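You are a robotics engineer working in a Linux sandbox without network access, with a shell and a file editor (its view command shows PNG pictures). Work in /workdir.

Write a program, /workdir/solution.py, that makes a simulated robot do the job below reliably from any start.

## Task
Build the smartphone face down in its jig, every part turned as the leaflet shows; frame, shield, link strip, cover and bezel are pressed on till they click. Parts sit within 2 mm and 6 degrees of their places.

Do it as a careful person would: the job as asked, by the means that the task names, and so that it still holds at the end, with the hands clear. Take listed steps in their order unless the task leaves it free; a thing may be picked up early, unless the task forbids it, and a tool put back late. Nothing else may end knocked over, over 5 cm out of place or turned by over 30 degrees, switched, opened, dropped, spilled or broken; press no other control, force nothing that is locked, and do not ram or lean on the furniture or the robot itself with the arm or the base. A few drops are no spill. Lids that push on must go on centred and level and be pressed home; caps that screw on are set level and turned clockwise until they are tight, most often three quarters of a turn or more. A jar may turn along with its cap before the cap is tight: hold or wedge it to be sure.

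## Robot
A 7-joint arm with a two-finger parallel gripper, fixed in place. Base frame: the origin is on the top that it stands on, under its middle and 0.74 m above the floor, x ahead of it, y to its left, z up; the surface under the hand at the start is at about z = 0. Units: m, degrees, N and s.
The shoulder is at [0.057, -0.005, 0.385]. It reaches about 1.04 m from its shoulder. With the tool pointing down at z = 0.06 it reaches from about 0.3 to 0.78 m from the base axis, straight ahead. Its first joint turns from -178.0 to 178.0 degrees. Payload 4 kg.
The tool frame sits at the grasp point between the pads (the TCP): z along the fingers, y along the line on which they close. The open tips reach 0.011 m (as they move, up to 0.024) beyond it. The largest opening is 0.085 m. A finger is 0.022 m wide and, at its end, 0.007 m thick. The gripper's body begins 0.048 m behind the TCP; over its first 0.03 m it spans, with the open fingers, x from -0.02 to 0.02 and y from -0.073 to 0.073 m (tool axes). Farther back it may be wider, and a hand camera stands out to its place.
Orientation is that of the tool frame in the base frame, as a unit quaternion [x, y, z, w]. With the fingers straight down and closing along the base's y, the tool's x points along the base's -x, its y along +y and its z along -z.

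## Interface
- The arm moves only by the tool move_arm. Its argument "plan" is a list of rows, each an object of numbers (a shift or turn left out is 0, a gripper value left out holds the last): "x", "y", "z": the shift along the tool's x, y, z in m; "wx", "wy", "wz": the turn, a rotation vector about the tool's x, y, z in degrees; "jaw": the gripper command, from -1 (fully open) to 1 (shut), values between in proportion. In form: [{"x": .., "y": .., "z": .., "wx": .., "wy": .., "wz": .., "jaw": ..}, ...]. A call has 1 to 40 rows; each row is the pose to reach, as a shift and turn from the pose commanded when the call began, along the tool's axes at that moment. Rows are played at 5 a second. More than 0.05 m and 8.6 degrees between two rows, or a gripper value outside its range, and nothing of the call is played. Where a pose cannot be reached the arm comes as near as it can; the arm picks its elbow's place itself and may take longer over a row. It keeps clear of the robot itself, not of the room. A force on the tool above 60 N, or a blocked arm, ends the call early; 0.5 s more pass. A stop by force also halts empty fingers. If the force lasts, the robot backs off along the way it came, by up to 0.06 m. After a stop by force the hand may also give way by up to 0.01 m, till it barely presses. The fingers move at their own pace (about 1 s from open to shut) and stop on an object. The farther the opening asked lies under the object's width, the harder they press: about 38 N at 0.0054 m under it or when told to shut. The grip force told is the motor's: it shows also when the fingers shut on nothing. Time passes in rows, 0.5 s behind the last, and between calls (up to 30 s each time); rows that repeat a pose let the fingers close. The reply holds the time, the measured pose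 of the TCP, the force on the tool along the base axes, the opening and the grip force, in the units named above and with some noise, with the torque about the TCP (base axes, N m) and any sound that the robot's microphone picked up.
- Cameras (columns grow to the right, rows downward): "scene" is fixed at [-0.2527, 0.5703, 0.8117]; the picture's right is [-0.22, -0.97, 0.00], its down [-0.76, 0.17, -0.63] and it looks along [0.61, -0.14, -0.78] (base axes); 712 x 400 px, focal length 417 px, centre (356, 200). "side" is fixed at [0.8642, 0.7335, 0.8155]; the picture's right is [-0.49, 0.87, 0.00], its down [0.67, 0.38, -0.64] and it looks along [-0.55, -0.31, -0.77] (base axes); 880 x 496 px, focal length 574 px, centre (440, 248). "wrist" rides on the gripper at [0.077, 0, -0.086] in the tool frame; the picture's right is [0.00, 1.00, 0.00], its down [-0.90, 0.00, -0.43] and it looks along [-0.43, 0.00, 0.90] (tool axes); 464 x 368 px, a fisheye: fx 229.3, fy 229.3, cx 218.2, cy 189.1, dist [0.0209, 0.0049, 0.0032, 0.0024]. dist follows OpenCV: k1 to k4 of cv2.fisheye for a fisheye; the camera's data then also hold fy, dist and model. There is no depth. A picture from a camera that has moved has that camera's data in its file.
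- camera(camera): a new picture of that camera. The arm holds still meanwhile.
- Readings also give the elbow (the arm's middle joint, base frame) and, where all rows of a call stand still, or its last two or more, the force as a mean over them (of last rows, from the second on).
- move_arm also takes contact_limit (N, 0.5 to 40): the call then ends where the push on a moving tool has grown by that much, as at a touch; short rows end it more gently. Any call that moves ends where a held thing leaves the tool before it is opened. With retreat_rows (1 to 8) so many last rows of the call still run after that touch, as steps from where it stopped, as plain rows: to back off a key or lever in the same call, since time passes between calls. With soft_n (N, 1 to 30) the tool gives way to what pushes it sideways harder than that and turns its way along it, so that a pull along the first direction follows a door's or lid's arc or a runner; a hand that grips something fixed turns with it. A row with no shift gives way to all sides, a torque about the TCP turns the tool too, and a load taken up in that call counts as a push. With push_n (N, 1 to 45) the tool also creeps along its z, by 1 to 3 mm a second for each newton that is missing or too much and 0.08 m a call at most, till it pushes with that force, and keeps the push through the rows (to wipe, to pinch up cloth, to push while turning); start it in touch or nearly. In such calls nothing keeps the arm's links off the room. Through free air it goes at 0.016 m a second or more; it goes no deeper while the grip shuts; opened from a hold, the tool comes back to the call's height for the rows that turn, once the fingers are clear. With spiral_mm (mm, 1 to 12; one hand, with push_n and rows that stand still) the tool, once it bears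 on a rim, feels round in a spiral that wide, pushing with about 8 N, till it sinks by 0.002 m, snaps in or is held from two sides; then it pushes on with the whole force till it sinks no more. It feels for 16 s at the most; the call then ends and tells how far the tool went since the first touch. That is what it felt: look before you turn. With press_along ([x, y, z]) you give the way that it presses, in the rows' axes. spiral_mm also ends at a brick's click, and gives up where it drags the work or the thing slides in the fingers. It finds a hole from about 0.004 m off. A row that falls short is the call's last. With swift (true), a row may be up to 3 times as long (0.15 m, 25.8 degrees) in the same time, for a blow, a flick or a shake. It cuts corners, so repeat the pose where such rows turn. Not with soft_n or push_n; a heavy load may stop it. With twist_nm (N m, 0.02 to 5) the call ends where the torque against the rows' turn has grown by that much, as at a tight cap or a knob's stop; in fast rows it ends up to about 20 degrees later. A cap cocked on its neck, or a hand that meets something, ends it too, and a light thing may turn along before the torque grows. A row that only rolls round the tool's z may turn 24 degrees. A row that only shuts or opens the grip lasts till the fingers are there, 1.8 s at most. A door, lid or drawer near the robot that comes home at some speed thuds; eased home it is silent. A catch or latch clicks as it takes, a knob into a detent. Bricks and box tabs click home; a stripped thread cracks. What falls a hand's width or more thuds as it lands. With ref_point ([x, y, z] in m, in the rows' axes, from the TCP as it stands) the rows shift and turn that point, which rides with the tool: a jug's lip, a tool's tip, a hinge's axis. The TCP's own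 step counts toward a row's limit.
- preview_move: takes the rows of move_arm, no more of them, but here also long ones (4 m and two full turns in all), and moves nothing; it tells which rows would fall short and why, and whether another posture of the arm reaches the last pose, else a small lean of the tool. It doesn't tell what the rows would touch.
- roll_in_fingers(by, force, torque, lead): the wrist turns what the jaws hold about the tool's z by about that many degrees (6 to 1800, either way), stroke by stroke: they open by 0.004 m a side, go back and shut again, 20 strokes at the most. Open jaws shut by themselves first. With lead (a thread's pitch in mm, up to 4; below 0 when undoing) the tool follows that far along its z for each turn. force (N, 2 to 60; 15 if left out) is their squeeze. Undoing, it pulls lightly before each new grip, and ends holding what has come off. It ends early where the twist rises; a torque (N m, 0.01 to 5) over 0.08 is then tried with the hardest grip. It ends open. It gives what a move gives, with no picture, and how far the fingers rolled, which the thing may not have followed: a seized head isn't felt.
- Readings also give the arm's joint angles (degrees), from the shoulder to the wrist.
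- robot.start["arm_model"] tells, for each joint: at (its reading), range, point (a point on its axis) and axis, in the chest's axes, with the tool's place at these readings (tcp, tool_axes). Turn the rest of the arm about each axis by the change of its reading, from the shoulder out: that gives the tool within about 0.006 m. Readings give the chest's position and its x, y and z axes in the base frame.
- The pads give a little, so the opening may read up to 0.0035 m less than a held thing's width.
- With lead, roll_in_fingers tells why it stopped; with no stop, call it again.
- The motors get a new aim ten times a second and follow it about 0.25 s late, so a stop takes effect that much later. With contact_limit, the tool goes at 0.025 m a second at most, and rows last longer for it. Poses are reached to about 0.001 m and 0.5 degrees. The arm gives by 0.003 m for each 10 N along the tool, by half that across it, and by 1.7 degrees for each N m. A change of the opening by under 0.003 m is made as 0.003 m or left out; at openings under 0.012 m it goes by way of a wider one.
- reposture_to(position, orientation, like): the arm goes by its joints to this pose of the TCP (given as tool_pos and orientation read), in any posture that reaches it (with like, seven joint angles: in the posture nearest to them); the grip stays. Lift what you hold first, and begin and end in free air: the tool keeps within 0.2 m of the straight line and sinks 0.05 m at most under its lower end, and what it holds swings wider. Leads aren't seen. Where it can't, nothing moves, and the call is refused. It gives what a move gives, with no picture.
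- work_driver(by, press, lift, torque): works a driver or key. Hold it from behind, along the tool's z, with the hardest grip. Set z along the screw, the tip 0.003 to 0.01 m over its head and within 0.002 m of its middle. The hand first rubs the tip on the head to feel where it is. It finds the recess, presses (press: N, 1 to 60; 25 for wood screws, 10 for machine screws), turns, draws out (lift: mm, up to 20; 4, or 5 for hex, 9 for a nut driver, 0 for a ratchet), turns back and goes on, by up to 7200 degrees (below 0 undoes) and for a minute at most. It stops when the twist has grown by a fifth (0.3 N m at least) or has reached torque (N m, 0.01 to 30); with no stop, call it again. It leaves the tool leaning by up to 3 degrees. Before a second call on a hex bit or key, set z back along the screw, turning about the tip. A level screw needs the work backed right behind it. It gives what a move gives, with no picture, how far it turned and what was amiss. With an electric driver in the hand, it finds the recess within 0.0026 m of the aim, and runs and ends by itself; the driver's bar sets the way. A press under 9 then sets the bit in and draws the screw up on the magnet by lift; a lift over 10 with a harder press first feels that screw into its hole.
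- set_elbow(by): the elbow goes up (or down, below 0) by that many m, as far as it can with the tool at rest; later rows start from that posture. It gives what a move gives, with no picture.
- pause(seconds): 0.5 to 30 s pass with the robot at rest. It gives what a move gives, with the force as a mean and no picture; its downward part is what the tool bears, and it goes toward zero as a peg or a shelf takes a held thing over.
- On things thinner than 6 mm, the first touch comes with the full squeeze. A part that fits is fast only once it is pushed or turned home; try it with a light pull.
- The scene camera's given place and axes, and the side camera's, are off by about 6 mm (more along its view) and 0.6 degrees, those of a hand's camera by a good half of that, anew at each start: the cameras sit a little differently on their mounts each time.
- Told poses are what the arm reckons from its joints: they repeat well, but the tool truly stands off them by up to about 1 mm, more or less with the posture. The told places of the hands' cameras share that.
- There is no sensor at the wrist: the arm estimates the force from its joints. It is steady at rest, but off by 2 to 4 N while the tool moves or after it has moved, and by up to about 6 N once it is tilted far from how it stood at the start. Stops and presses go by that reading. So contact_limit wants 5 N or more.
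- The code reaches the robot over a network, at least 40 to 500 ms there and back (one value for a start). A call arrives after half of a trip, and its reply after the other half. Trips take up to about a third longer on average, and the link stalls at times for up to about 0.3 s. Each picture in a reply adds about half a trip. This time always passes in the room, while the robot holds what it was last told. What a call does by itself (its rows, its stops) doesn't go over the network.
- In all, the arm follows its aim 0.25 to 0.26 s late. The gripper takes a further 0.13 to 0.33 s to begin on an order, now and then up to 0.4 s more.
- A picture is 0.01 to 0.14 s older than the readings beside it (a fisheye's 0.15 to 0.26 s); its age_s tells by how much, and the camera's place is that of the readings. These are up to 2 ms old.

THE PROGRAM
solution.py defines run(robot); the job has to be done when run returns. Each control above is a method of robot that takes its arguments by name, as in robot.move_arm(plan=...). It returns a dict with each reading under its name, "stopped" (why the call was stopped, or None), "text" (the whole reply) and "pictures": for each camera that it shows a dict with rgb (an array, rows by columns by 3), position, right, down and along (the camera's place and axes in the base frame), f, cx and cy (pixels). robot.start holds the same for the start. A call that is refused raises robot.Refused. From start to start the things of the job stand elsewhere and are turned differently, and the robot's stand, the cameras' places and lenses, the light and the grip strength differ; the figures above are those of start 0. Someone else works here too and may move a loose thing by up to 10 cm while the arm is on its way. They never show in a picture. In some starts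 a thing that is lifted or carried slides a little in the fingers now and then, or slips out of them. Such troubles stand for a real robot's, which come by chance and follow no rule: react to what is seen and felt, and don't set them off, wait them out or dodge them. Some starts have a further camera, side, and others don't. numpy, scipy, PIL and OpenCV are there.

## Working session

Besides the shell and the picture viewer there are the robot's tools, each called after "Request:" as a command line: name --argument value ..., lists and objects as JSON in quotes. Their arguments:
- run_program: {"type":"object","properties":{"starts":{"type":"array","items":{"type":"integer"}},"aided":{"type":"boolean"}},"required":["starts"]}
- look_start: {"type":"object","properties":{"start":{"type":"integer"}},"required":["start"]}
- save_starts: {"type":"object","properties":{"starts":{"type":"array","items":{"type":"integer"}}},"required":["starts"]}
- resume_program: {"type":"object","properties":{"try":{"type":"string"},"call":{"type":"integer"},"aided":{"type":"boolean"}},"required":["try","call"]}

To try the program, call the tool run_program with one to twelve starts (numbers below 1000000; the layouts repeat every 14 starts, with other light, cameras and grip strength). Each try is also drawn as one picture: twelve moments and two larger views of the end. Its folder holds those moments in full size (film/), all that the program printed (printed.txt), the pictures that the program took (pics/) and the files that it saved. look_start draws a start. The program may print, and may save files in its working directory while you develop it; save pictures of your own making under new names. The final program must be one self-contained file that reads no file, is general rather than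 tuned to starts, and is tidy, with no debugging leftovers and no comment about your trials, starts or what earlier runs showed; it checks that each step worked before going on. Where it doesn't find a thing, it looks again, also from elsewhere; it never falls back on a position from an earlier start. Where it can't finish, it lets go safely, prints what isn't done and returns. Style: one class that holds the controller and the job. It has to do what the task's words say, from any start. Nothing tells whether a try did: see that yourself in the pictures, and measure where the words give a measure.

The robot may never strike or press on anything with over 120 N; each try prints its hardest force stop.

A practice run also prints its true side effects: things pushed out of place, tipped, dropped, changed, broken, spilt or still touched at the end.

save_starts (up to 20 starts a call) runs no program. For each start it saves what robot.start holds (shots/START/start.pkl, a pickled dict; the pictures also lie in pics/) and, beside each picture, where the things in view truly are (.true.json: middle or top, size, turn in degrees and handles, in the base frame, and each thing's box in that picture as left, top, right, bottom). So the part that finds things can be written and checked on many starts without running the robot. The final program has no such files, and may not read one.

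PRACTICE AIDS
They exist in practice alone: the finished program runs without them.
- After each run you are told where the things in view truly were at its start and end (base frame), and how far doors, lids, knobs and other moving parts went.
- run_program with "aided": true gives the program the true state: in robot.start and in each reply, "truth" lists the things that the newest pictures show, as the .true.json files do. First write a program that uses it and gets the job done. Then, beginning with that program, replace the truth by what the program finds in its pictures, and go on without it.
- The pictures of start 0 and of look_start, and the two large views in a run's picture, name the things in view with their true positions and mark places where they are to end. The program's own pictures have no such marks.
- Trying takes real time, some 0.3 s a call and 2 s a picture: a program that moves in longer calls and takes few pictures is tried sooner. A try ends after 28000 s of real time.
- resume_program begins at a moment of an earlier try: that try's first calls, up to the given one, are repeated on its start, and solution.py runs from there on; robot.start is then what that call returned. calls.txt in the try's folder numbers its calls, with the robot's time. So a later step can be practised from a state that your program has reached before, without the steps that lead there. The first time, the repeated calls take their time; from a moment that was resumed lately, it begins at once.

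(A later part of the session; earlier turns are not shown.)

```bash
cd /workdir && cat ed.py mk.py dev.py e_job.py e_r.py lg.sh sh.py off2.py t8.py t9.py
```

```text
def sub(f,a,b):
    f='src/'+f; s=open(f).read(); assert s.count(a)==1,(f,a,s.count(a)); open(f,'w').write(s.replace(a,b))
def between(f,a,b,new):
    f='src/'+f; s=open(f).read(); i=s.index(a); j=s.index(b,i) if b else len(s); open(f,'w').write(s[:i]+new+s[j:])
"""mk.py [exp.py [checkpoint.pkl]] : builds solution.py"""
import sys,glob,base64,zlib
s=''.join(open(f).read() for f in sorted(glob.glob('src/*.py')))
if len(sys.argv)>1:
    state=repr(base64.b64encode(zlib.compress(open(sys.argv[2],'rb').read())).decode()) if len(sys.argv)>2 else 'None'
    s+=open('dev.py').read()+f'\nSTATE={state}\n'+open(sys.argv[1]).read()
else:
    s=''.join(l for l in s.splitlines(True) if not l.strip().startswith('self.log('))
open('solution.py','w').write(s)
compile(s,'solution.py','exec')

import pickle, time, base64, zlib, traceback
def fmt(T): return f"{np.round(T[:3,3]*1e3,2).tolist()} {Rotation.from_matrix(T[:3,:3]).as_euler('ZYX',degrees=True).round(1).tolist()}"
BUDGET = 2400
class Dev(PhoneBuilder):
    calls = 0
    npic = 0
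    def log(self, *a):
        with open('log.txt', 'a') as f: print(f"[{self.calls} t{self.reply['t']}]", *a, *([f'cpu {time.process_time():.0f}'] if a[0] == '=====' else []), file=f)
    def command(self, control, **k):
        if self.calls > BUDGET: raise SystemError('budget')
        try: super().command(control, **k)
        except Trouble as e:
            if not isinstance(e, OutOfReach): self.calls += 1; self.log('  SLIP', control, self.reply['stopped'], fmt(self.tool @ FACE_DOWN), self.width, self.reply['gripper_force']); raise
            self.log('  refused', e, k.get('position'), np.round(k.get('like', 0))); raise
        self.calls += 1
        r = self.reply
        extra = [l for l in r['text'].split('\n') if l.split(':')[0] not in KNOWN]
        with open('trace.txt', 'a') as f:
            print(self.calls, r['t'], control, len(k.get('plan', ())), {a: b for a, b in k.items() if a not in ('plan', 'position', 'orientation', 'like')}, fmt(self.tool @ FACE_DOWN), 'w', r['width'], r['gripper_force'], 'F', self.force.tolist(), 'q', r['joint angles'], r['stopped'], extra, file=f)
        if r['stopped'] or extra: self.log('  !', control, r['stopped'], extra)
    def view_of(self, picture, hand=None):
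        v = super().view_of(picture, hand); self.calls += 1; self.npic += 1
        v['id'] = self.calls
        pickle.dump(dict(picture=picture, tool=self.tool, width=self.width, hand=hand is not None, mount=self.mount, poses=dict(self.poses), held=self.held, grip=self.grip, fitted=set(self.fitted), att=self.att(), seats=dict(self.seats)), open(f'v{self.calls:04d}.pkl', 'wb'))
        return v
    def fit(self, name, pose, views, spread, *a, **k):
        T, s = super().fit(name, pose, views, spread, *a, **k)
        if 0: self.log('  fit', name, [v['id'] for v in views], spread, fmt(T), round(s, 2), ('mount ' + fmt(self.mount)) if k.get('calibrate') else '')
        return T, s
    def reaches(self, tool):
        r = super().reaches(tool)
        if next(self.postures(tool), None) is not None and np.linalg.norm(tool[:2, 3]) <= .42: self.calls += 1
        return r
    def install(self, name):
        self.command('pause', seconds=.5); self.checkpoint(name)
        return super().install(name)
    def prepare(self):
        self.quiet = 1; super().prepare(); self.quiet = 0
    def let_go(self):
        import sys
        self.log('TROUBLE', sys.exc_info()[1]); super().let_go()
    def att(self): return {n: k for n in self.models for k, a in enumerate(self.attitudes[n]) if a is self.models[n] and k}
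    def checkpoint(self, tag):
        st = {k: v for k, v in self.__dict__.items() if k not in ('robot', 'models', 'reply', 'attitudes') and not callable(v)}
        st['atts'] = self.att()
        pickle.dump(st, open(f'ck_{self.calls:04d}_{tag}.pkl'.replace(' ', '_'), 'wb'))
    @classmethod
    def make(cls, robot, state):
        if state is None: return cls(robot)
        self = cls.__new__(cls); self.robot = robot
        self.attitudes = {name: self.build_attitudes(name) for name in MODELS}; self.models = {name: a[0] for name, a in self.attitudes.items()}; self.astray = set(); self.shoved = []
        self.__dict__.update(pickle.loads(zlib.decompress(base64.b64decode(state))))
        for n, k in getattr(self, 'atts', {}).items(): self.models[n] = self.attitudes[n][k]
        if 'tool_pos' in robot.start: self.note(robot.start)
        if not hasattr(self, 'aim'): self.aim = self.tool
        return self
KNOWN = {'stops so far','t','tool_pos','orientation','force','mean force','moment','width','gripper_force','joint angles','elbow',"joints allow a turn about the tool's z of",'chest position','chest axes'}
def tr(b,*keys):
    r=b.robot.camera(camera='wrist'); b.calls+=1
    T=r.get('truth') or []
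    if isinstance(T,dict): T=T.get('things',T)
    for t in T:
        if any(k in t['name'] for k in keys): b.log('   TRUE',{k:v for k,v in t.items() if k not in('box','size')})
def run(robot):
    b=Dev.make(robot,STATE)
    try:
        if STATE is not None:
            global STEPS
            i=next(i for i,s in enumerate(STEPS) if s[0] not in b.fitted and b.seats[s[0]]==s[1:]); STEPS=STEPS[i:]; b.prepare=lambda:None
        b.build()
    except Exception: print(traceback.format_exc()[-700:])
KEY={'motor':'motor','shield':'shield','bezel':'bezel','silver camera':'silver','loudspeaker':'loudspeaker','charging board':'charging','earpiece':'earpiece','gold camera':'gold'}
def tumble(b,name):
    """one quarter turn away from upright"""
    views=b.locate(name); tr(b,KEY[name])
    up=b.models[name]['frame'][:3,2]
    turns=np.radians(TUMBLES[1:]) if up[2]>.5 else [np.cross(up,(0,0,-65*DEG))]
    options=[]
    for spot,turn in itertools.product(b.free_spots(name,.011)[:8],turns):
        corners=b.apply(b.pose(turn=turn),b.corners_of(name))
        spot=spot@b.pose(-np.append(corners.mean(0)[:2],corners[:,2].min()),turn)
        plan=b.plan_grip(name,b.poses[name],spot)
        if plan: options.append(dict(plan,spot=spot))
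    if not options: b.log('no tumble'); return
    plan=min(options,key=lambda o:o['cost']); b.take(name,plan,views); b.set_down(plan['spot']); b.open_to(.085)
def run(robot):
    global STEPS
    b=Dev.make(robot,STATE)
    try:
        b.prepare()
        far=np.linalg.norm((b.poses['cover'][:3,3]-b.shoulder)[:2])>.835
        for name,base,place in STEPS[:2]+(STEPS[-2:-1] if far else ()):
            b.log('=====',name); b.install(name)
        if not far:
            names=('shield','motor','bezel','silver camera') if b.poses['jig'][0,3]<.4 else ('loudspeaker','charging board','earpiece','gold camera')
            for name in names:
                b.log('=====',name); b.open_to(.085)
                try:
                    for k in range(2):
                        if b.models[name]['frame'][2,2]>-.5: tumble(b,name)
                    b.log('RIGHT IT')
                    for k in range(5):
                        b.open_to(.085); views=b.locate(name); tr(b,KEY[name])
                        if b.upright(name): break
                        b.bring(name,views)
                    b.install(name) if name in ('motor','silver camera','loudspeaker','charging board','earpiece','gold camera') else b.carry(name,views,dict(b.plan_grip(name,b.poses[name],b.stand_of(name)),spot=b.stand_of(name)))
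                except (Trouble,Stuck,TypeError) as e: b.let_go()
    except Exception: print(traceback.format_exc()[-700:])
#!/bin/bash
# lg.sh run start : short log
d=$(ls -d runs/$(printf %03d $1)_start$2); grep -v '  fit ' $d/log.txt | sed 's/np.float64//g; s/np.int64//g; s/array//g; s/  */ /g; s/, /,/g; s/stopped in row \([0-9]*\): the force on the tool changed[^[]*/row\1 /; s/ t[0-9.]*\]/]/' | grep -v '! move_arm row[0-9]* \[\]' | cut -c1-${W:-170}
"""sh.py run ids... : raw wrist pictures side by side"""
from off2 import *
run=sys.argv[1]; run=tuple(map(int,run.split(':'))) if ':' in run else int(run)
ims=[]
for i in map(int,sys.argv[2:]):
    im=cv2.resize(raw(run,i)['picture']['rgb'],None,fx=1.4,fy=1.4,interpolation=cv2.INTER_CUBIC); cv2.putText(im,str(i),(5,25),0,.8,(255,255,0),2); ims.append(im)
save('tmp/a.png',grid(ims,min(3,len(ims))))
import pickle,glob,json,numpy as np,cv2,time,sys,os
os.chdir('/workdir')
exec(compile(''.join(open(f).read() for f in sorted(glob.glob('src/*.py'))),'src','exec'))
from viz import save,grid
from truth import truth
class R0:
    class Refused(Exception): pass
    def preview_move(s,plan): return dict(text='every row is in reach')
    def __init__(s,n=0): s.start=pickle.load(open(f'shots/{n}/start.pkl','rb'))
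PhoneBuilder.log=lambda self,*a: print(*a)
def new(n=0): return PhoneBuilder(R0(n))
def ck(run,tag):
    b=new(); b.__dict__.update(pickle.load(open(sorted(glob.glob(f'{rd(run)}/ck_*{tag}*.pkl'))[0],'rb'))); return b
def rd(run): return sorted(glob.glob(f"runs/{run[0]:03d}_start{run[1]}" if isinstance(run,tuple) else f"runs/{int(run):03d}_*"))[0]
def raw(run,i): return pickle.load(open(f'{rd(run)}/v{i:04d}.pkl','rb'))
def ids(run): return [int(f[-8:-4]) for f in sorted(glob.glob(f'{rd(run)}/v*.pkl'))]
def lv(b,run,i,state=False):
    o=raw(run,i)
    if state: b.mount,b.poses,b.held,b.grip,b.fitted=o['mount'],dict(o['poses']),o['held'],o['grip'],set(o.get('fitted',o.get('done',()))); b.seats.update(o.get('seats',{})); b.tool=o['tool']; b.width=o['width']; b.models={n:b.attitudes[n][o.get('att',{}).get(n,0)] for n in b.models}
    v=b.view_of(o['picture'],b.hand_boxes(o['tool'],o['width']) if o['hand'] else None); v['id']=i; v['tool']=o['tool']
    return v
def fmt(T): return f"{np.round(T[:3,3]*1e3,2).tolist()} {Rotation.from_matrix(T[:3,:3]).as_euler('ZYX',degrees=True).round(1).tolist()}"
def draw(b,name,T,v,scale=4,pad=14,bodies=()):
    pts,g,f,w,t=b.match_edges(name,T,v,2,bodies)
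    allp=b.project(v,b.apply(T,b.models[name]['points']))[0]
    lo=np.maximum(allp.min(0)-pad,0).astype(int); hi=np.minimum(allp.max(0)+pad,v['rgb'].shape[1::-1]).astype(int)
    if (hi<=lo).any(): return np.zeros((10,10,3),np.uint8)
    if scale>20: scale=scale/(hi-lo).max()
    im=cv2.resize(v['rgb'][lo[1]:hi[1],lo[0]:hi[0]],None,fx=scale,fy=scale,interpolation=cv2.INTER_CUBIC)
    for u,ff,ww in zip(b.project(v,pts)[0],f,w):
        c=(0,255,0) if abs(ff)<.8 and ww>.1 else (255,0,255)
        cv2.circle(im,tuple(np.round(((u-lo+.5)*scale-.5)*16).astype(int)),14,c,-1,cv2.LINE_AA,4)
    return im
"""greedy planning from true poses"""
from off2 import *
def scene(s):
    b=new(s); T=truth(s)
    def P(t,z=None,h=0): return b.pose((t['centre'][0],t['centre'][1],t['foot_top_z'][0] if z is None else z),(0,0,t['yaw']*DEG))
    b.poses['cover']=P(T['cover'],.004); b.poses['large tray']=b.poses['cover']@b.pose((.092,0,-.004))
    mb=P(T['main board'],.011); b.poses['small tray']=mb@b.pose((.005,-.062,-.011))
    b.poses['jig']=P(T['jig'],0) if 'jig' in T else {0:b.pose((.34,.355,0),(0,0,np.pi)),8:b.pose((.491,.011,0),(0,0,135*DEG))}[s]
    b.leaflet=b.poses['jig']@b.pose((0,.17,0))@b.pose(turn=(62*DEG,0,0))@b.pose((0,LEAFLET[1],0))
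    for n in PARTS:
        if n in T and n!='cover':
            b.poses[n]=P(T[n]); 
            if n in('display','frame'): b.poses[n][2,3]=max(b.poses[n][2,3],T[n]['centre'][2]-.0025)
    for n in PARTS: b.poses.setdefault(n,b.stand_of(n) if n in STANDS else None)
    return b
def show(p): return p and f"hold {fmt(p['hold']@FACE_DOWN)} "+' '.join(f'{k} {p[k]:.4f}' for k in ('cost','width','bite'))
if __name__=='__main__':
  for s in map(int,sys.argv[1:]):
    b=scene(s); print('=== layout',s)
    class Done(Exception): pass
    b.log=lambda *a: print('     ',*a)
    def slide(name,goal,*a): print('   slide',fmt(np.linalg.inv(b.poses[name])@goal)); b.shoved.append((name,goal)); b.place(name,goal)
    def push(name,goal,start,finish): print('   push',fmt(np.linalg.inv(b.poses[name])@goal),fmt(np.linalg.inv(b.poses[name])@start@FACE_DOWN)); b.shoved.append((name,goal)); b.place(name,goal)
    b.slide,b.push=slide,push
    def take(name,plan,views): print('   take',name,show(plan)); b.held=name
    def set_down(spot): print('   down',fmt(spot)); b.place(b.held,spot); b.held=None
    def set_in(name): b.held=None; raise Done
    b.take,b.set_down,b.set_in,b.locate=take,set_down,set_in,lambda n:[]
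    for name,base,place in STEPS:
        b.seats[name]=base,place; b.fitted.discard(name)
        if name in ('display','frame','cover'):
            t=time.time(); print(' ',name)
            try:
                for k in range(10): b.bring(name,[])
            except Done: pass
            except Trouble as e: print('   ',e)
            print('    time',round(time.time()-t,1))
        b.place(name,b.seat_of(name)); b.fitted.add(name)
"""recognition benchmark"""
from t7 import *
run=tuple(map(int,sys.argv[1].split(':'))); names=sys.argv[3:] or PARTS; n=int(sys.argv[2])
for name in names:
    C=cases(run,name)
    for I,r,T in (C if len(C)<=n else C[:n//2]+C[-(n-n//2):]):
        b,V=load(run,I); b.log=lambda *a:None
        guess=b.poses[name]
        e=b.eye_of(V[0]); 
        pt=b.top_of(name,T if r>.2 else guess)
        if r<=.2:
            # the point both views look at
            rays=[(b.eye_of(v)[:3,3], v['tool'][:3,:3]@b.pose(turn=(s*DEG,0,0))[:3,:3]@SIGHT) for v,s in zip(V,(-17,17))]
            A=sum(np.eye(3)-np.outer(d,d) for _,d in rays); pt=np.linalg.solve(A,sum((np.eye(3)-np.outer(d,d))@o for o,d in rays)); guess=b.shifted(b.level(guess),pt-b.top_of(name,b.level(guess)))
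        for v in V: v['middle']=pt
        t=time.time(); r2,T2,m=b.recognise(name,guess,V)
        print(f'{name:15s}',I,'old',r,fmt(T),'| new %.2f'%r2,fmt(T2),'att',[k for k,a in enumerate(b.attitudes[name]) if a is m][0],'%.1fs'%(time.time()-t),flush=True)
```

```bash
cd /workdir && for s in 2 5 4; do echo == $s; W=200 ./lg.sh 34 $s | grep -E 'PUSH|SLIDE|RATING (cover|display|frame)|carry|PLAN|SLIP' | head -70; done
```

```text
== 2
[59] RATING display 0.73 [704.83,-201.99,10.59] [104.2,-0.0,-0.0] 
[59] carry display 3.4 hardness 0 shove None
[59] PLAN display [704.88,-201.98,10.87] [104.2,-0.0,-0.0] hold [0.0,0.0,18.83] [90.0,0.0,0.0] cost 3.3799 width 0.0600 bite 0.0007
[67] SLIP move_arm stopped in row 3: the held thing left the tool; the commanded pose is now the measured one [704.8,-202.3,37.7] [-165.6,-0.1,-0.2] 0.058 0.1
[75] RATING display 0.74 [704.74,-201.95,10.67] [104.4,-0.0,-0.0] 
[75] carry display 3.3 hardness 0 shove None
[75] PLAN display [704.7,-201.96,10.88] [104.3,-0.0,-0.0] hold [0.0,0.0,18.81] [-90.0,0.0,0.0] cost 3.3080 width 0.0600 bite 0.0007
[84] SLIP move_arm stopped in row 3: the held thing left the tool; the commanded pose is now the measured one [704.1,-201.6,36.9] [14.7,0.0,-0.1] 0.058 0.0
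[92] RATING display 0.75 [704.09,-201.93,10.36] [104.6,0.0,-0.0] 
[92] carry display 4.6 hardness 0 shove None
[92] PLAN display [703.98,-201.94,10.88] [104.6,0.0,-0.0] hold [-0.0,-2.53,20.55] [-90.0,-10.0,0.0] cost 4.5852 width 0.0600 bite 0.0006
[124] RATING display 0.68 [562.59,-129.72,19.9] [135.1,0.0,-0.0] 
[132] RATING frame 0.8 [824.0,-280.54,10.29] [148.8,2.4,-0.3] 
[132] carry frame None hardness 62.4 shove 7.5
[133] SLIDE frame [-52.4 19.2 0. ] 0 [823.19,-279.82,40.82] [133.8,30.0,0.0]
[153] RATING frame 0.84 [794.94,-271.75,10.09] [138.6,0.0,-0.0] 
[153] carry frame 8.3 hardness 5.3 shove None
[153] PLAN frame [794.9,-271.86,10.85] [138.6,0.0,0.0] hold [1.04,23.93,17.81] [91.7,30.0,3.5] cost 8.2627 width 0.0600 bite 0.0029
[179] RATING frame 0.78 [698.43,-243.78,9.86] [148.4,-0.0,-0.1] 
[179] carry frame 1.8 hardness 0 shove None
[179] PLAN frame [698.51,-243.67,10.89] [148.4,-0.0,-0.1] hold [0.0,0.0,17.82] [90.0,0.0,0.0] cost 1.8443 width 0.0600 bite 0.0012
[209] RATING frame 0.71 [562.78,-129.52,23.39] [135.0,0.0,-0.0] 
[222] RATING frame 0.73 [563.01,-130.31,22.28] [135.0,-0.0,-0.0] 
[230] RATING cover 0.9 [853.41,-336.17,2.89] [151.6,0.0,0.0] 
[230] carry cover None hardness 83.8 shove 66.8
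[230] PUSH cover [853.36,-335.93,3.85] [151.7,-0.0,-0.0] -> [838.84,-325.48,3.86] [136.8,-0.0,-0.0] [869.65,-389.46,38.57] [62.1,-1.3,-40.0]
[247] RATING cover 0.88 [826.03,-322.08,3.02] [150.2,-0.0,0.0] 
[247] carry cover None hardness 74.0 shove 75.2
[248] SLIDE cover [8.9 6.7 0. ] 0 [825.33,-321.4,38.39] [135.2,30.0,0.0]
[262] RATING cover 0.83 [831.39,-318.43,3.07] [150.1,-0.0,0.0] 
[262] carry cover None hardness 74.8 shove 73.2
[263] SLIDE cover [-1.5 11.1 0. ] 0 [830.71,-317.94,38.39] [150.1,30.0,0.0]
[277] RATING cover 0.8 [830.1,-312.5,2.58] [150.0,2.0,0.3] 
[277] carry cover None hardness 70.1 shove 62.9
[277] PUSH cover [830.1,-312.5,2.58] [150.0,2.0,0.3] -> [844.32,-323.36,3.23] [135.2,2.1,-0.2] [835.01,-246.38,36.76] [61.0,-4.7,-23.6]
[293] RATING cover 0.84 [843.17,-324.37,2.97] [135.9,-0.0,-0.0] 
[293] carry cover None hardness 65.9 shove 15.9
[293] PUSH cover [843.09,-324.44,3.85] [135.9,-0.0,0.0] -> [854.22,-338.46,3.85] [121.0,-0.0,0.0] [858.64,-262.82,39.21] [49.4,-13.2,-29.4]
[309] RATING cover 0.9 [852.76,-339.5,3.23] [121.8,-0.0,0.0] 
[309] carry cover None hardness 51.6 shove 3.8
[309] PUSH cover [852.76,-339.5,3.23] [121.8,-0.0,0.0] -> [845.38,-323.19,3.23] [106.9,0.0,0.0] [836.21,-402.33,38.7] [35.8,-15.9,-28.1]
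[325] RATING cover 0.91 [837.68,-316.89,2.85] [119.4,0.0,0.0] 
[325] carry cover 7.5 hardness 5.2 shove None
[325] PLAN cover [837.68,-316.89,2.85] [119.4,0.0,0.0] hold [0.0,18.18,25.8] [90.0,50.0,-0.0] cost 7.4566 width 0.0600 bite 0.0022
[359] RATING cover 0.79 [736.38,-265.77,9.69] [58.5,-0.0,-0.0] 
[359] carry cover 0.7 hardness 0 shove None
[359] PLAN cover [736.45,-265.96,10.86] [58.3,-0.0,-0.0] hold [0.0,25.2,22.52] [90.0,0.0,0.0] cost 0.7086 width 0.0600 bite 0.0030
[390] RATING cover 0.8 [562.99,-130.81,25.57] [134.9,-0.0,0.0] 
[403] RATING cover 0.86 [562.93,-130.36,24.73] [134.9,0.0,0.0] 
== 5
[59] RATING display 0.79 [868.26,-302.8,13.15] [-179.3,-0.0,-0.0] 
[59] carry display None hardness 70.5 shove 63.1
[59] PUSH display [868.36,-302.69,12.72] [-179.3,-0.0,-0.0] -> [862.58,-303.01,12.72] [-174.5,-0.0,-0.0] [907.59,-257.21,46.49] [86.8,11.1,-38.7]
[75] RATING display 0.79 [857.94,-304.42,13.14] [-175.5,-0.0,-0.0] 
[75] carry display None hardness 62.3 shove 4.8
[75] PUSH display [857.56,-304.8,14.93] [-175.5,-0.0,0.0] -> [840.05,-308.49,14.94] [-160.7,-0.0,0.0] [897.74,-256.84,46.89] [91.5,11.2,-30.2]
[91] RATING display 0.78 [843.37,-311.14,13.34] [-159.7,-0.0,-0.0] 
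[91] carry display 4.4 hardness 0 shove None
[91] PLAN display [843.03,-311.43,15.2] [-159.6,-0.1,-0.0] hold [-0.0,-27.39,19.33] [-90.0,40.0,0.0] cost 4.4064 width 0.0600 bite 0.0034
[104] SLIP reposture_to the held thing left the tool; the commanded pose is now the measured one [588.9,-115.1,70.6] [46.9,39.4,0.0] 0.054 0.0
[111] RATING display 0.33 [580.5,-141.27,24.39] [-40.0,0.0,0.0] 
[126] RATING display 0.69 [584.27,-136.92,23.3] [140.4,-0.3,-3.6] 
[126] carry display 0.0 hardness 0 shove None
[126] PLAN display [584.27,-136.92,23.3] [140.4,-0.3,-3.6] hold [0.0,0.0,16.52] [-90.0,0.0,0.0] cost 0.0257 width 0.0600 bite 0.0030
[157] RATING display 0.71 [561.31,-131.24,20.01] [135.4,-0.0,-0.0] 
[165] RATING frame 0.72 [727.46,-204.29,10.43] [-56.7,0.0,-0.0] 
[165] carry frame 3.1 hardness 0 shove None
[165] PLAN frame [727.51,-204.3,11.07] [-56.7,0.0,-0.0] hold [0.0,15.13,19.48] [90.0,-10.0,0.0] cost 3.1151 width 0.0600 bite 0.0012
[197] RATING frame 0.77 [561.6,-131.31,23.54] [135.2,-0.0,-0.0] 
[210] RATING frame 0.76 [561.73,-131.43,22.86] [135.1,-0.0,-0.0] 
[218] RATING cover 0.95 [837.34,-305.66,2.85] [160.0,-0.0,-0.0] 
[218] carry cover None hardness 77.0 shove 69.9
[218] PUSH cover [837.43,-305.07,4.06] [160.0,-0.0,-0.0] -> [824.94,-299.04,4.06] [148.5,-0.0,-0.0] [857.54,-377.08,38.37] [69.3,2.5,-31.9]
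[234] RATING cover 0.9 [817.02,-297.06,3.03] [158.8,-0.0,-0.0] 
[234] carry cover None hardness 70.4 shove 68.7
[234] PUSH cover [816.8,-296.96,4.06] [159.0,-0.0,0.0] -> [834.19,-301.16,4.05] [173.8,-0.0,0.0] [767.87,-343.81,37.02] [68.7,1.7,-23.9]
[250] RATING cover 0.92 [834.41,-299.18,2.89] [172.0,-0.0,-0.0] 
[250] carry cover None hardness 69.4 shove 61.4
[250] PUSH cover [834.0,-299.07,4.06] [172.2,-0.0,0.0] -> [847.86,-299.57,4.05] [-176.3,-0.0,0.0] [797.7,-353.26,37.7] [80.8,6.9,-23.0]
[266] RATING cover 0.93 [848.14,-297.99,2.86] [-177.5,-0.0,0.0] 
[266] carry cover None hardness 62.2 shove 60.3
[267] SLIDE cover [-8.6 -7.1 0. ] 0 [846.96,-297.47,38.59] [152.6,30.0,0.0]
[281] RATING cover 0.83 [842.05,-302.27,3.04] [-177.3,0.0,0.0] 
[281] carry cover None hardness 60.3 shove 59.8
[282] SLIDE cover [-1.7 11. 0. ] 0 [841.24,-301.67,38.6] [152.8,30.0,0.0]
[296] RATING cover 0.86 [841.11,-295.34,2.82] [-177.3,0.0,0.0] 
[296] carry cover None hardness 60.0 shove 56.0
[296] PUSH cover [841.18,-295.15,4.06] [-177.2,0.0,0.0] -> [846.94,-294.63,4.06] [-172.4,0.0,0.0] [816.05,-353.1,37.85] [90.7,10.8,-21.6]
[312] RATING cover 0.94 [846.68,-293.67,2.67] [-173.6,-0.0,-0.0] 
[312] carry cover None hardness 56.7 shove 58.9
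[313] SLIDE cover [8.6 7.1 0. ] 0 [845.54,-293.24,38.59] [156.5,30.0,0.0]
[327] RATING cover 0.88 [852.18,-289.87,3.29] [-173.8,0.0,0.0] 
[327] carry cover None hardness 58.8 shove 58.3
[328] SLIDE cover [-1.9 11. 0. ] 0 [851.36,-289.41,38.59] [156.2,30.0,0.0]
[342] RATING cover 0.86 [849.94,-281.93,3.12] [-173.8,0.0,0.0] 
[342] carry cover None hardness 57.9 shove 62.6
[343] SLIDE cover [ 2. -11. 0.] 0 [849.09,-281.44,38.59] [156.2,30.0,0.0]
[357] RATING cover 0.81 [852.44,-289.04,3.2] [-173.8,-0.0,0.0] 
[357] carry cover None hardness 58.8 shove 60.9
[358] SLIDE cover [-8.6 -7.2 0. ] 0 [851.6,-288.55,38.59] [156.2,30.0,0.0]
[372] RATING cover 0.89 [846.98,-292.59,2.75] [-173.7,-0.0,0.0] 
[372] carry cover None hardness 57.1 shove 65.4
[372] PUSH cover [847.01,-292.44,4.05] [-173.7,0.0,-0.0] -> [852.78,-292.04,4.05] [-178.5,0.0,-0.0] [810.33,-250.78,43.37] [93.0,12.7,-29.6]
[388] RATING cover 0.95 [852.75,-293.09,2.92] [-176.6,-0.0,-0.0] 
[388] carry cover None hardness 62.3 shove 63.0
[388] PUSH cover [852.41,-292.99,4.05] [-176.5,-0.0,0.0] -> [846.65,-293.59,4.05] [-171.7,-0.0,0.0] [893.29,-246.15,39.3] [90.7,10.4,-30.4]
[404] RATING cover 0.94 [843.08,-294.13,3.2] [-175.0,0.0,0.0] 
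[404] carry cover None hardness 57.5 shove 3.9
[404] PUSH cover [842.81,-294.07,4.06] [-175.0,-0.0,0.0] -> [825.33,-297.92,4.06] [-160.1,-0.0,0.0] [882.53,-245.69,39.35] [92.0,11.3,-30.1]
[420] RATING cover 0.92 [819.31,-298.97,3.23] [-170.2,0.0,-0.0] 
[420] carry cover 8.2 hardness 8.2 shove None
[420] PLAN cover [819.31,-298.97,3.23] [-170.2,0.0,-0.0] hold [1.0,-5.58,25.51] [-93.6,49.9,-4.7] cost 8.2494 width 0.0600 bite 0.0009
[456] RATING cover 0.88 [562.62,-130.68,25.96] [135.2,0.0,0.0] 
[457] SLIDE cover [-1.4 -2.1 -0. ] 0 [562.5,-130.55,58.06] [30.2,0.0,0.0]
[471] RATING cover 0.87 [561.72,-131.79,25.89] [135.0,0.0,-0.0] 
[484] RATING cover 0.82 [562.16,-131.33,24.67] [135.0,0.0,-0.0] 
== 4
[59] RATING display 0.76 [764.74,-184.9,6.84] [-53.7,-1.1,-6.5] 
[59] carry display 1.5 hardness 0 shove None
[59] PLAN display [764.83,-184.84,7.56] [-53.7,-1.1,-6.5] hold [-0.0,-22.67,17.83] [-90.0,10.0,0.0] cost 1.4962 width 0.0600 bite 0.0033
[87] RATING display 0.68 [562.42,-131.48,20.39] [135.1,-0.0,-0.0] 
[95] RATING frame 0.72 [725.39,-367.11,10.93] [100.9,-0.0,-0.0] 
[95] carry frame 3.4 hardness 0 shove None
[95] PLAN frame [725.39,-367.11,11.09] [101.0,-0.0,-0.0] hold [0.0,22.67,19.48] [90.0,10.0,0.0] cost 3.3647 width 0.0600 bite 0.0012
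[126] RATING frame 0.78 [562.47,-132.07,23.57] [135.0,-0.0,-0.0] 
[139] RATING frame 0.74 [562.33,-131.99,22.88] [134.8,0.0,-0.0] 
[153] RATING cover 0.94 [808.93,-420.05,2.87] [133.9,0.0,0.0] 
[153] carry cover None hardness 74.4 shove 50.8
[153] PUSH cover [808.92,-419.53,4.06] [134.0,-0.0,-0.0] -> [798.25,-405.16,4.06] [119.2,-0.0,-0.0] [805.19,-478.14,39.86] [47.0,-8.3,-39.3]
[170] RATING cover 0.89 [787.43,-398.85,3.52] [131.5,-0.0,-0.0] 
[170] carry cover None hardness 62.9 shove 61.4
[171] SLIDE cover [-23.8 -14.5 0. ] 0 [786.8,-398.21,38.6] [131.5,30.0,0.0]
[185] RATING cover 0.86 [773.41,-407.65,3.2] [131.4,0.0,0.0] 
[185] carry cover None hardness 61.6 shove 62.5
[186] SLIDE cover [9.6 5.6 0. ] 0 [772.89,-406.98,38.6] [131.4,30.0,0.0]
[200] RATING cover 0.87 [778.56,-405.54,3.22] [131.3,0.0,0.0] 
[200] carry cover None hardness 62.2 shove 64.2
[201] SLIDE cover [ 0.1 -11.2 0. ] 0 [778.0,-404.9,38.61] [146.4,30.0,0.0]
[215] RATING cover 0.86 [779.72,-412.75,3.28] [131.5,0.0,0.0] 
[215] carry cover None hardness 64.1 shove 50.6
[215] PUSH cover [779.84,-412.68,4.06] [131.6,0.0,0.0] -> [789.89,-427.49,4.07] [116.7,0.0,0.0] [800.36,-351.67,39.37] [44.7,-11.8,-30.0]
[231] RATING cover 0.91 [789.14,-428.8,3.21] [117.9,-0.0,-0.0] 
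[231] carry cover None hardness 52.0 shove 5.8
[231] PUSH cover [789.06,-428.84,4.06] [117.9,-0.0,-0.0] -> [785.08,-419.84,4.06] [109.8,-0.0,-0.0] [768.96,-489.68,39.43] [31.6,-14.2,-29.0]
[247] RATING cover 0.93 [781.66,-416.84,2.75] [115.3,-0.0,0.0] 
[247] carry cover 14.4 hardness 14.3 shove None
[247] PLAN cover [781.58,-416.58,4.05] [115.4,-0.0,-0.0] hold [2.06,-10.41,25.61] [95.0,39.7,7.8] cost 14.3680 width 0.0600 bite -0.0001
[285] RATING cover 0.93 [562.38,-132.29,25.99] [134.6,-0.0,-0.0] 
[298] RATING cover 0.91 [562.5,-131.81,24.91] [134.8,-0.0,-0.0] 
```

```bash
cd /workdir && cp -r src tmp/src_034 && for s in 0 12; do echo == $s; W=190 ./lg.sh 34 $s | grep -v refused | grep -E 'RATING|carry|PLAN|SLIP|=====|TROUBLE|RIGHT|set down' | cut -c1-165 | head -64; done
```

```text
== 0
[52] ===== display cpu 23
[60] RATING display 0.75 [195.75,511.53,5.65] [-97.3,-9.4,1.1] 
[60] carry display 2.4 hardness 0 shove None
[60] PLAN display [195.75,511.53,5.67] [-97.3,-9.4,1.1] hold [0.0,35.27,19.91] [-90.0,-10.0,0.0] cost 2.4265 width 0.0600 bite 0.0013
[91] RATING display 0.74 [339.57,356.32,19.58] [-180.0,0.0,-0.0] 
[91] ===== frame cpu 25
[99] RATING frame 0.73 [585.8,417.83,11.35] [107.9,0.7,-2.2] 
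[99] carry frame 1.9 hardness 0 shove None
[99] PLAN frame [585.8,417.82,12.22] [107.8,0.7,-2.2] hold [0.0,0.0,17.82] [90.0,0.0,0.0] cost 1.9093 width 0.0600 bite 0.0012
[130] RATING frame 0.74 [340.26,356.12,23.63] [179.9,-0.0,-0.1] 
[143] RATING frame 0.76 [340.04,355.62,22.45] [179.9,-0.0,-0.0] 
[143] ===== shield cpu 29
[156] RATING shield 0.95 [31.57,314.05,10.2] [-0.2,-0.0,0.0] 
[339] PLAN shield [31.47,314.07,10.76] [179.7,-0.0,-0.0] hold [-0.0,-17.07,20.07] [-90.0,60.0,-0.0] cost 5.0722 width 0.0185 bite 0.0032
[359] set down shield [484.73,340.79,20.83] [4.2,0.1,-90.0] 36.6
[370] RATING shield 0.55 [484.05,354.16,11.16] [93.9,7.4,-2.9] 
[371] PLAN shield [484.3,354.29,12.16] [94.3,7.4,-2.8] hold [-2.14,17.07,21.2] [79.7,59.5,-11.9] cost 9.0779 width 0.0185 bite 0.0010
[377] TROUBLE the shield is no longer where it was
[377] ===== motor cpu 44
[389] RATING motor 0.87 [58.98,438.04,11.08] [-0.1,0.0,0.0] 
[397] RATING motor 0.87 [59.17,438.13,10.37] [179.9,-0.0,0.0] 
[398] RIGHT IT
[406] RATING motor 0.88 [59.02,438.12,10.95] [-0.3,0.0,-0.0] 
[416] RATING motor 0.86 [59.04,438.14,10.72] [-0.4,0.0,-0.0] 
[416] carry motor 1.1 hardness 0 shove None
[416] PLAN motor [59.03,438.15,10.76] [179.6,-0.0,-0.0] hold [0.0,0.0,25.77] [180.0,0.0,0.0] cost 1.0730 width 0.0148 bite 0.0020
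[454] RATING motor 0.74 [320.58,406.97,25.14] [-179.4,-0.0,-0.0] 
[454] ===== bezel cpu 66
[462] RATING bezel 0.56 [179.24,389.86,10.95] [0.0,0.0,0.0] 
[477] PLAN bezel [179.28,389.84,10.77] [180.0,-0.0,-0.0] hold [7.48,-0.0,24.69] [180.0,-30.0,0.0] cost 3.2938 width 0.0141 bite 0.0040
[496] set down bezel [191.3,328.12,26.29] [-29.7,-89.5,-150.4] 37.1
[509] RATING bezel 0.71 [193.71,330.52,9.98] [-178.0,0.1,-4.6] [2.1,-0.0,15.05] [0.0,-90.0,0.0]
[564] PLAN bezel [193.34,330.42,11.2] [-177.9,0.1,-4.6] hold [1.41,-0.0,50.31] [180.0,-10.0,0.0] cost 1.7206 width 0.0141 bite 0.0033
[574] TROUBLE the arm finds no way there
[604] set down bezel [59.31,439.45,11.48] [-0.6,-0.2,-0.0] 36.6
[607] ===== silver camera cpu 79
[615] RATING silver camera 1.0 [109.06,437.79,10.57] [-0.2,0.0,0.0] 
[640] PLAN silver camera [109.11,437.79,10.76] [179.9,-0.0,-0.0] hold [18.28,0.0,20.82] [0.0,60.0,0.0] cost 6.8358 width 0.0146 bite 0.0051
[661] set down silver camera [190.49,327.54,17.97] [8.5,-89.7,170.9] 36.7
[673] RATING silver camera 0.46 [188.58,330.02,11.31] [178.7,-18.5,-0.0] [2.7,-0.0,7.25] [0.0,-90.0,0.0]
[722] PLAN silver camera [188.57,330.13,11.71] [178.8,-18.5,-0.0] hold [4.41,-0.0,34.7] [180.0,-10.0,0.0] cost 2.9958 width 0.0146 bite 0.0033
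[740] set down silver camera [187.23,330.25,22.66] [179.8,-65.2,0.4] 36.8
[744] RIGHT IT
[754] RATING silver camera 0.78 [204.7,330.91,9.83] [0.3,-0.0,0.0] [-0.0,-0.0,7.2] [180.0,0.0,180.0]
[839] carry silver camera 6.9 hardness 0.0 shove None
[839] PLAN silver camera [204.28,330.9,10.76] [0.2,-0.0,0.0] hold [18.28,0.0,22.62] [0.0,60.0,0.0] cost 6.8525 width 0.0146 bite 0.0051
[859] set down silver camera [193.43,326.79,17.3] [108.2,-89.9,161.7] 36.7
[873] RATING silver camera 0.69 [193.66,327.73,10.41] [-89.8,-0.0,0.0] [-2.7,-0.0,7.25] [0.0,90.0,0.0]
[916] carry silver camera 0.8 hardness 0 shove None
[916] PLAN silver camera [193.66,327.84,10.76] [-89.9,-0.0,0.0] hold [3.0,-0.0,33.47] [180.0,0.0,0.0] cost 0.7879 width 0.0146 bite 0.0030
[935] set down silver camera [193.46,324.04,13.46] [-89.5,-59.9,-0.2] 37.3
[951] RATING silver camera 0.93 [193.36,331.54,10.75] [0.7,-0.0,0.0] 
[962] RATING silver camera 0.94 [193.38,331.49,10.23] [1.0,-0.0,0.0] 
[964] carry silver camera 1.4 hardness 0 shove None
[964] PLAN silver camera [193.53,331.49,10.75] [-178.9,0.0,-0.0] hold [0.0,0.0,25.77] [0.0,0.0,0.0] cost 1.4318 width 0.0146 bite 0.0016
[1001] RATING silver camera 0.87 [321.19,304.05,25.09] [-179.7,0.0,-0.0] 
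== 12
[51] ===== display cpu 21
[59] RATING display 0.71 [628.61,308.38,10.9] [177.8,-0.0,-0.0] 
[59] carry display 0.0 hardness 0 shove None
[59] PLAN display [628.61,308.3,11.07] [177.8,-0.0,-0.0] hold [0.0,0.0,16.52] [-90.0,0.0,0.0] cost 0.0086 width 0.0600 bite 0.0030
[88] RATING display 0.72 [488.96,305.05,19.5] [-179.7,-0.0,-0.0] 
[88] ===== frame cpu 24
[96] RATING frame 0.69 [726.0,363.0,10.79] [128.9,-0.0,-0.0] 
[96] carry frame 3.8 hardness 0 shove None
[96] PLAN frame [726.01,363.0,11.11] [129.0,-0.0,-0.1] hold [-0.0,-29.86,20.59] [90.0,20.0,0.0] cost 3.8079 width 0.0600 bite 0.0012
[127] RATING frame 0.75 [489.26,305.31,23.13] [-179.9,-0.0,-0.0] 
[140] RATING frame 0.72 [489.15,305.19,22.53] [-179.8,-0.0,-0.0] 
[140] ===== loudspeaker cpu 27
[149] RATING loudspeaker 0.86 [250.61,323.96,10.68] [178.4,0.0,-0.0] 
[182] PLAN loudspeaker [250.62,324.07,11.06] [178.5,0.0,-0.0] hold [-18.43,0.0,21.12] [180.0,60.0,0.0] cost 6.5445 width 0.0148 bite 0.0051
[201] set down loudspeaker [631.73,308.14,20.08] [-130.8,89.8,51.8] 36.4
[211] RATING loudspeaker 0.74 [628.08,309.61,10.61] [178.4,-0.0,-0.0] [-2.85,-0.0,7.4] [0.0,90.0,0.0]
[212] PLAN loudspeaker [628.06,309.74,11.06] [178.4,-0.0,-0.0] hold [-4.41,0.0,35.0] [0.0,-10.0,0.0] cost 4.4371 width 0.0148 bite 0.0033
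[230] set down loudspeaker [728.98,305.69,15.76] [179.2,64.9,0.5] 35.6
[234] RIGHT IT
[243] RATING loudspeaker 0.91 [717.03,307.02,11.16] [178.4,-0.0,-0.0] [-0.0,-0.0,5.7] [180.0,0.0,180.0]
[244] carry loudspeaker 6.6 hardness 0.7 shove None
[244] PLAN loudspeaker [717.0,307.03,11.06] [178.5,-0.0,-0.0] hold [18.43,0.0,22.27] [0.0,60.0,0.0] cost 6.6068 width 0.0148 bite 0.0039
[250] TROUBLE the loudspeaker is no longer where it was
[250] ===== charging board cpu 44
[259] RATING charging board 0.51 [196.77,325.8,10.9] [178.2,0.0,-0.0] 
[348] PLAN charging board [196.77,325.74,11.06] [178.3,0.0,-0.0] hold [-17.3,0.0,20.11] [180.0,60.0,0.0] cost 5.1030 width 0.0148 bite 0.0050
[367] set down charging board [632.91,307.84,21.06] [-155.9,89.8,25.7] 37.3
[377] RATING charging board 0.34 [630.47,307.38,9.74] [178.1,0.0,0.0] [-1.5,-0.0,10.05] [0.0,90.0,0.0]
[389] RATING charging board 0.03 [775.47,225.02,29.66] [-0.4,-7.5,1.6] [-0.0,-0.0,4.7] [180.0,0.0,180.0]
[395] RATING charging board 0.12 [634.67,307.23,23.55] [62.5,-51.2,-33.5] [-0.0,-0.0,4.7] [180.0,0.0,180.0]
[401] RATING charging board 0.04 [799.3,223.83,24.46] [-2.7,0.0,0.0] [-0.0,-0.0,4.7] [180.0,0.0,180.0]
[423] RATING charging board 0.21 [626.82,308.85,11.19] [178.6,-11.7,-2.4] [-1.5,-0.0,10.05] [0.0,90.0,0.0]
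[430] RATING charging board 0.08 [321.88,285.66,10.11] [88.9,5.0,-2.1] [-0.0,-0.0,4.7] [180.0,0.0,180.0]
[437] RATING charging board 0.16 [863.27,379.1,12.82] [90.8,39.1,16.8] [-0.0,-0.0,4.7] [180.0,0.0,180.0]
[475] RATING charging board 0.12 [634.82,309.21,24.69] [47.9,-49.1,-30.6] [-0.0,-0.0,4.7] [180.0,0.0,180.0]
[482] RATING charging board 0.07 [316.15,333.09,13.85] [-96.8,-23.5,-6.8] 
[489] RATING charging board 0.04 [594.43,457.59,9.91] [-72.4,-19.5,19.6] 
[527] RATING charging board 0.11 [863.09,379.2,14.07] [88.0,43.4,18.4] [-0.0,-0.0,4.7] [180.0,0.0,180.0]
[536] RATING charging board 0.13 [102.59,386.33,5.68] [88.7,1.3,-4.1] [-0.0,-0.0,4.7] [180.0,0.0,180.0]
[542] RATING charging board 0.12 [627.41,309.08,11.46] [178.4,-10.4,-2.8] [-1.5,-0.0,10.05] [0.0,90.0,0.0]
[542] TROUBLE the charging board is nowhere to be seen
[542] ===== earpiece cpu 108
[549] RATING earpiece 0.98 [350.41,382.88,10.38] [178.2,-0.0,0.0] 
[558] PLAN earpiece [350.63,382.87,11.06] [178.1,-0.0,0.0] hold [-15.65,0.0,23.8] [180.0,50.0,0.0] cost 4.6534 width 0.0147 bite 0.0047
[577] set down earpiece [333.93,270.42,20.14] [44.5,89.8,-44.0] 37.0
[590] RATING earpiece 0.74 [333.76,273.51,11.05] [88.7,-0.0,-0.0] [-3.0,-0.0,10.35] [0.0,90.0,0.0]
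[597] PLAN earpiece [333.75,273.38,11.06] [88.6,-0.0,-0.0] hold [-4.41,0.0,40.9] [0.0,-10.0,0.0] cost 2.3059 width 0.0147 bite 0.0033
[616] set down earpiece [333.18,268.26,15.91] [88.4,64.8,-0.0] 36.3
[620] RIGHT IT
[628] RATING earpiece 0.92 [333.53,280.26,10.47] [88.5,-0.0,-0.0] [-0.0,-0.0,6.0] [180.0,0.0,180.0]
[641] carry earpiece 4.4 hardness 0 shove None
[641] PLAN earpiece [333.54,280.02,11.07] [88.5,-0.0,-0.0] hold [15.65,0.0,24.57] [0.0,50.0,0.0] cost 4.4226 width 0.0147 bite 0.0040
[654] TROUBLE the arm finds no way there
[663] set down earpiece [333.52,274.34,11.16] [88.4,0.0,-0.2] 36.7
[666] ===== gold camera cpu 137
[674] RATING gold camera 0.48 [300.57,384.23,10.31] [179.0,-0.0,0.0] 
[681] RATING gold camera 0.47 [300.53,384.43,9.82] [-2.1,0.0,-0.0] 
[682] RIGHT IT
[689] RATING gold camera 0.47 [300.54,384.14,8.77] [178.3,-0.0,0.0] [-0.0,-0.0,7.0] [180.0,0.0,180.0]
[704] carry gold camera 1.0 hardness 0 shove None
[704] PLAN gold camera [300.54,384.14,8.77] [178.3,-0.0,0.0] hold [0.0,0.0,25.99] [-90.0,0.0,0.0] cost 1.0055 width 0.0126 bite 0.0030
[721] set down gold camera [249.58,321.37,10.28] [178.3,0.0,0.2] 37.2
[732] RATING gold camera 0.6 [249.49,321.34,8.5] [177.8,0.0,-0.0] [-0.0,-0.0,7.0] [180.0,0.0,180.0]
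[803] carry gold camera 1.0 hardness 0 shove None
```

```bash
cd /workdir && cat t7.py && python3 sh.py 34:0 367 370 377 && echo ok
```

```text
from off2 import *
import re
def cases(run,name):
    out=[]
    for l in open(rd(run)+'/log.txt'):
        m=re.match(r'\[(\d+) t[\d.]+\] RATING '+name+r' ([\d.]+) (\[.*?\]) (\[.*?\])',l)
        if m:
            i=int(m[1]); I=[k for k in ids(run) if k<=i][-2:]
            T=np.eye(4); T[:3,3]=np.array(eval(m[3]))*MM; T[:3,:3]=Rotation.from_euler('ZYX',eval(m[4]),degrees=True).as_matrix()
            out.append((I,float(m[2]),T))
    return out
def load(run,I):
    b=ck(run,'display'); V=[lv(b,run,i,True) for i in I]; return b,V
def breakdown(b,name,pose,views,bodies):
    model=b.models[name]
    grid = np.stack(np.meshgrid(*[np.linspace(-.46, .46, 31) * side for side in model['size'][:2]]), -1).reshape(-1, 2)
    plates = b.top_plate(model, grid)
    points = b.apply(pose, np.c_[grid, model['shape'][plates, 5] + .1 * MM])[plates >= 0]
    colours = np.array(model['colours'])[plates[plates >= 0]]
    s=''
    for c in sorted(set(colours)):
        R=[]
        for v in views:
            px,seen=b.project(v,points); seen&=~b.hidden(points,b.eye_of(v)[:3,3],list(bodies)+[v['hand']]); R.append(b.sample(v,px[None])[0][seen&(colours==c)])
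        R=np.vstack(R)
        if len(R): s+=f' {c}:{b.likeness(R,c).mean():.2f}{np.median(R,0).astype(int).tolist()}'
    return s
if __name__=='__main__':
  ims=[]
  for name,runs in (('bezel',[(33,9),(33,6),(33,8)]),('gold camera',[(33,5),(33,9)]),('charging board',[(33,5),(33,9)]),('main board',[(33,8)])):
    for run in runs:
        C=cases(run,name)
        for I,r,T in ([c for c in C if c[1]>.2][:1]+[c for c in C if c[1]>.2][-1:] if name!='main board' else [c for c in C if c[1]>.2][-5::2]):
            b,V=load(run,I); b.place(name,T); bod=b.occluders(name,T)
            _,sh=b.fit(name,T,V,(2,2,2,3,3,3),(2,2),bod)
            print(name,run,I,r,'share %.2f'%sh,breakdown(b,name,T,V,bod))
            ims.append(draw(b,name,T,V[0],300,8,bod))
  save('tmp/a.png',grid(ims,6))
ok
```

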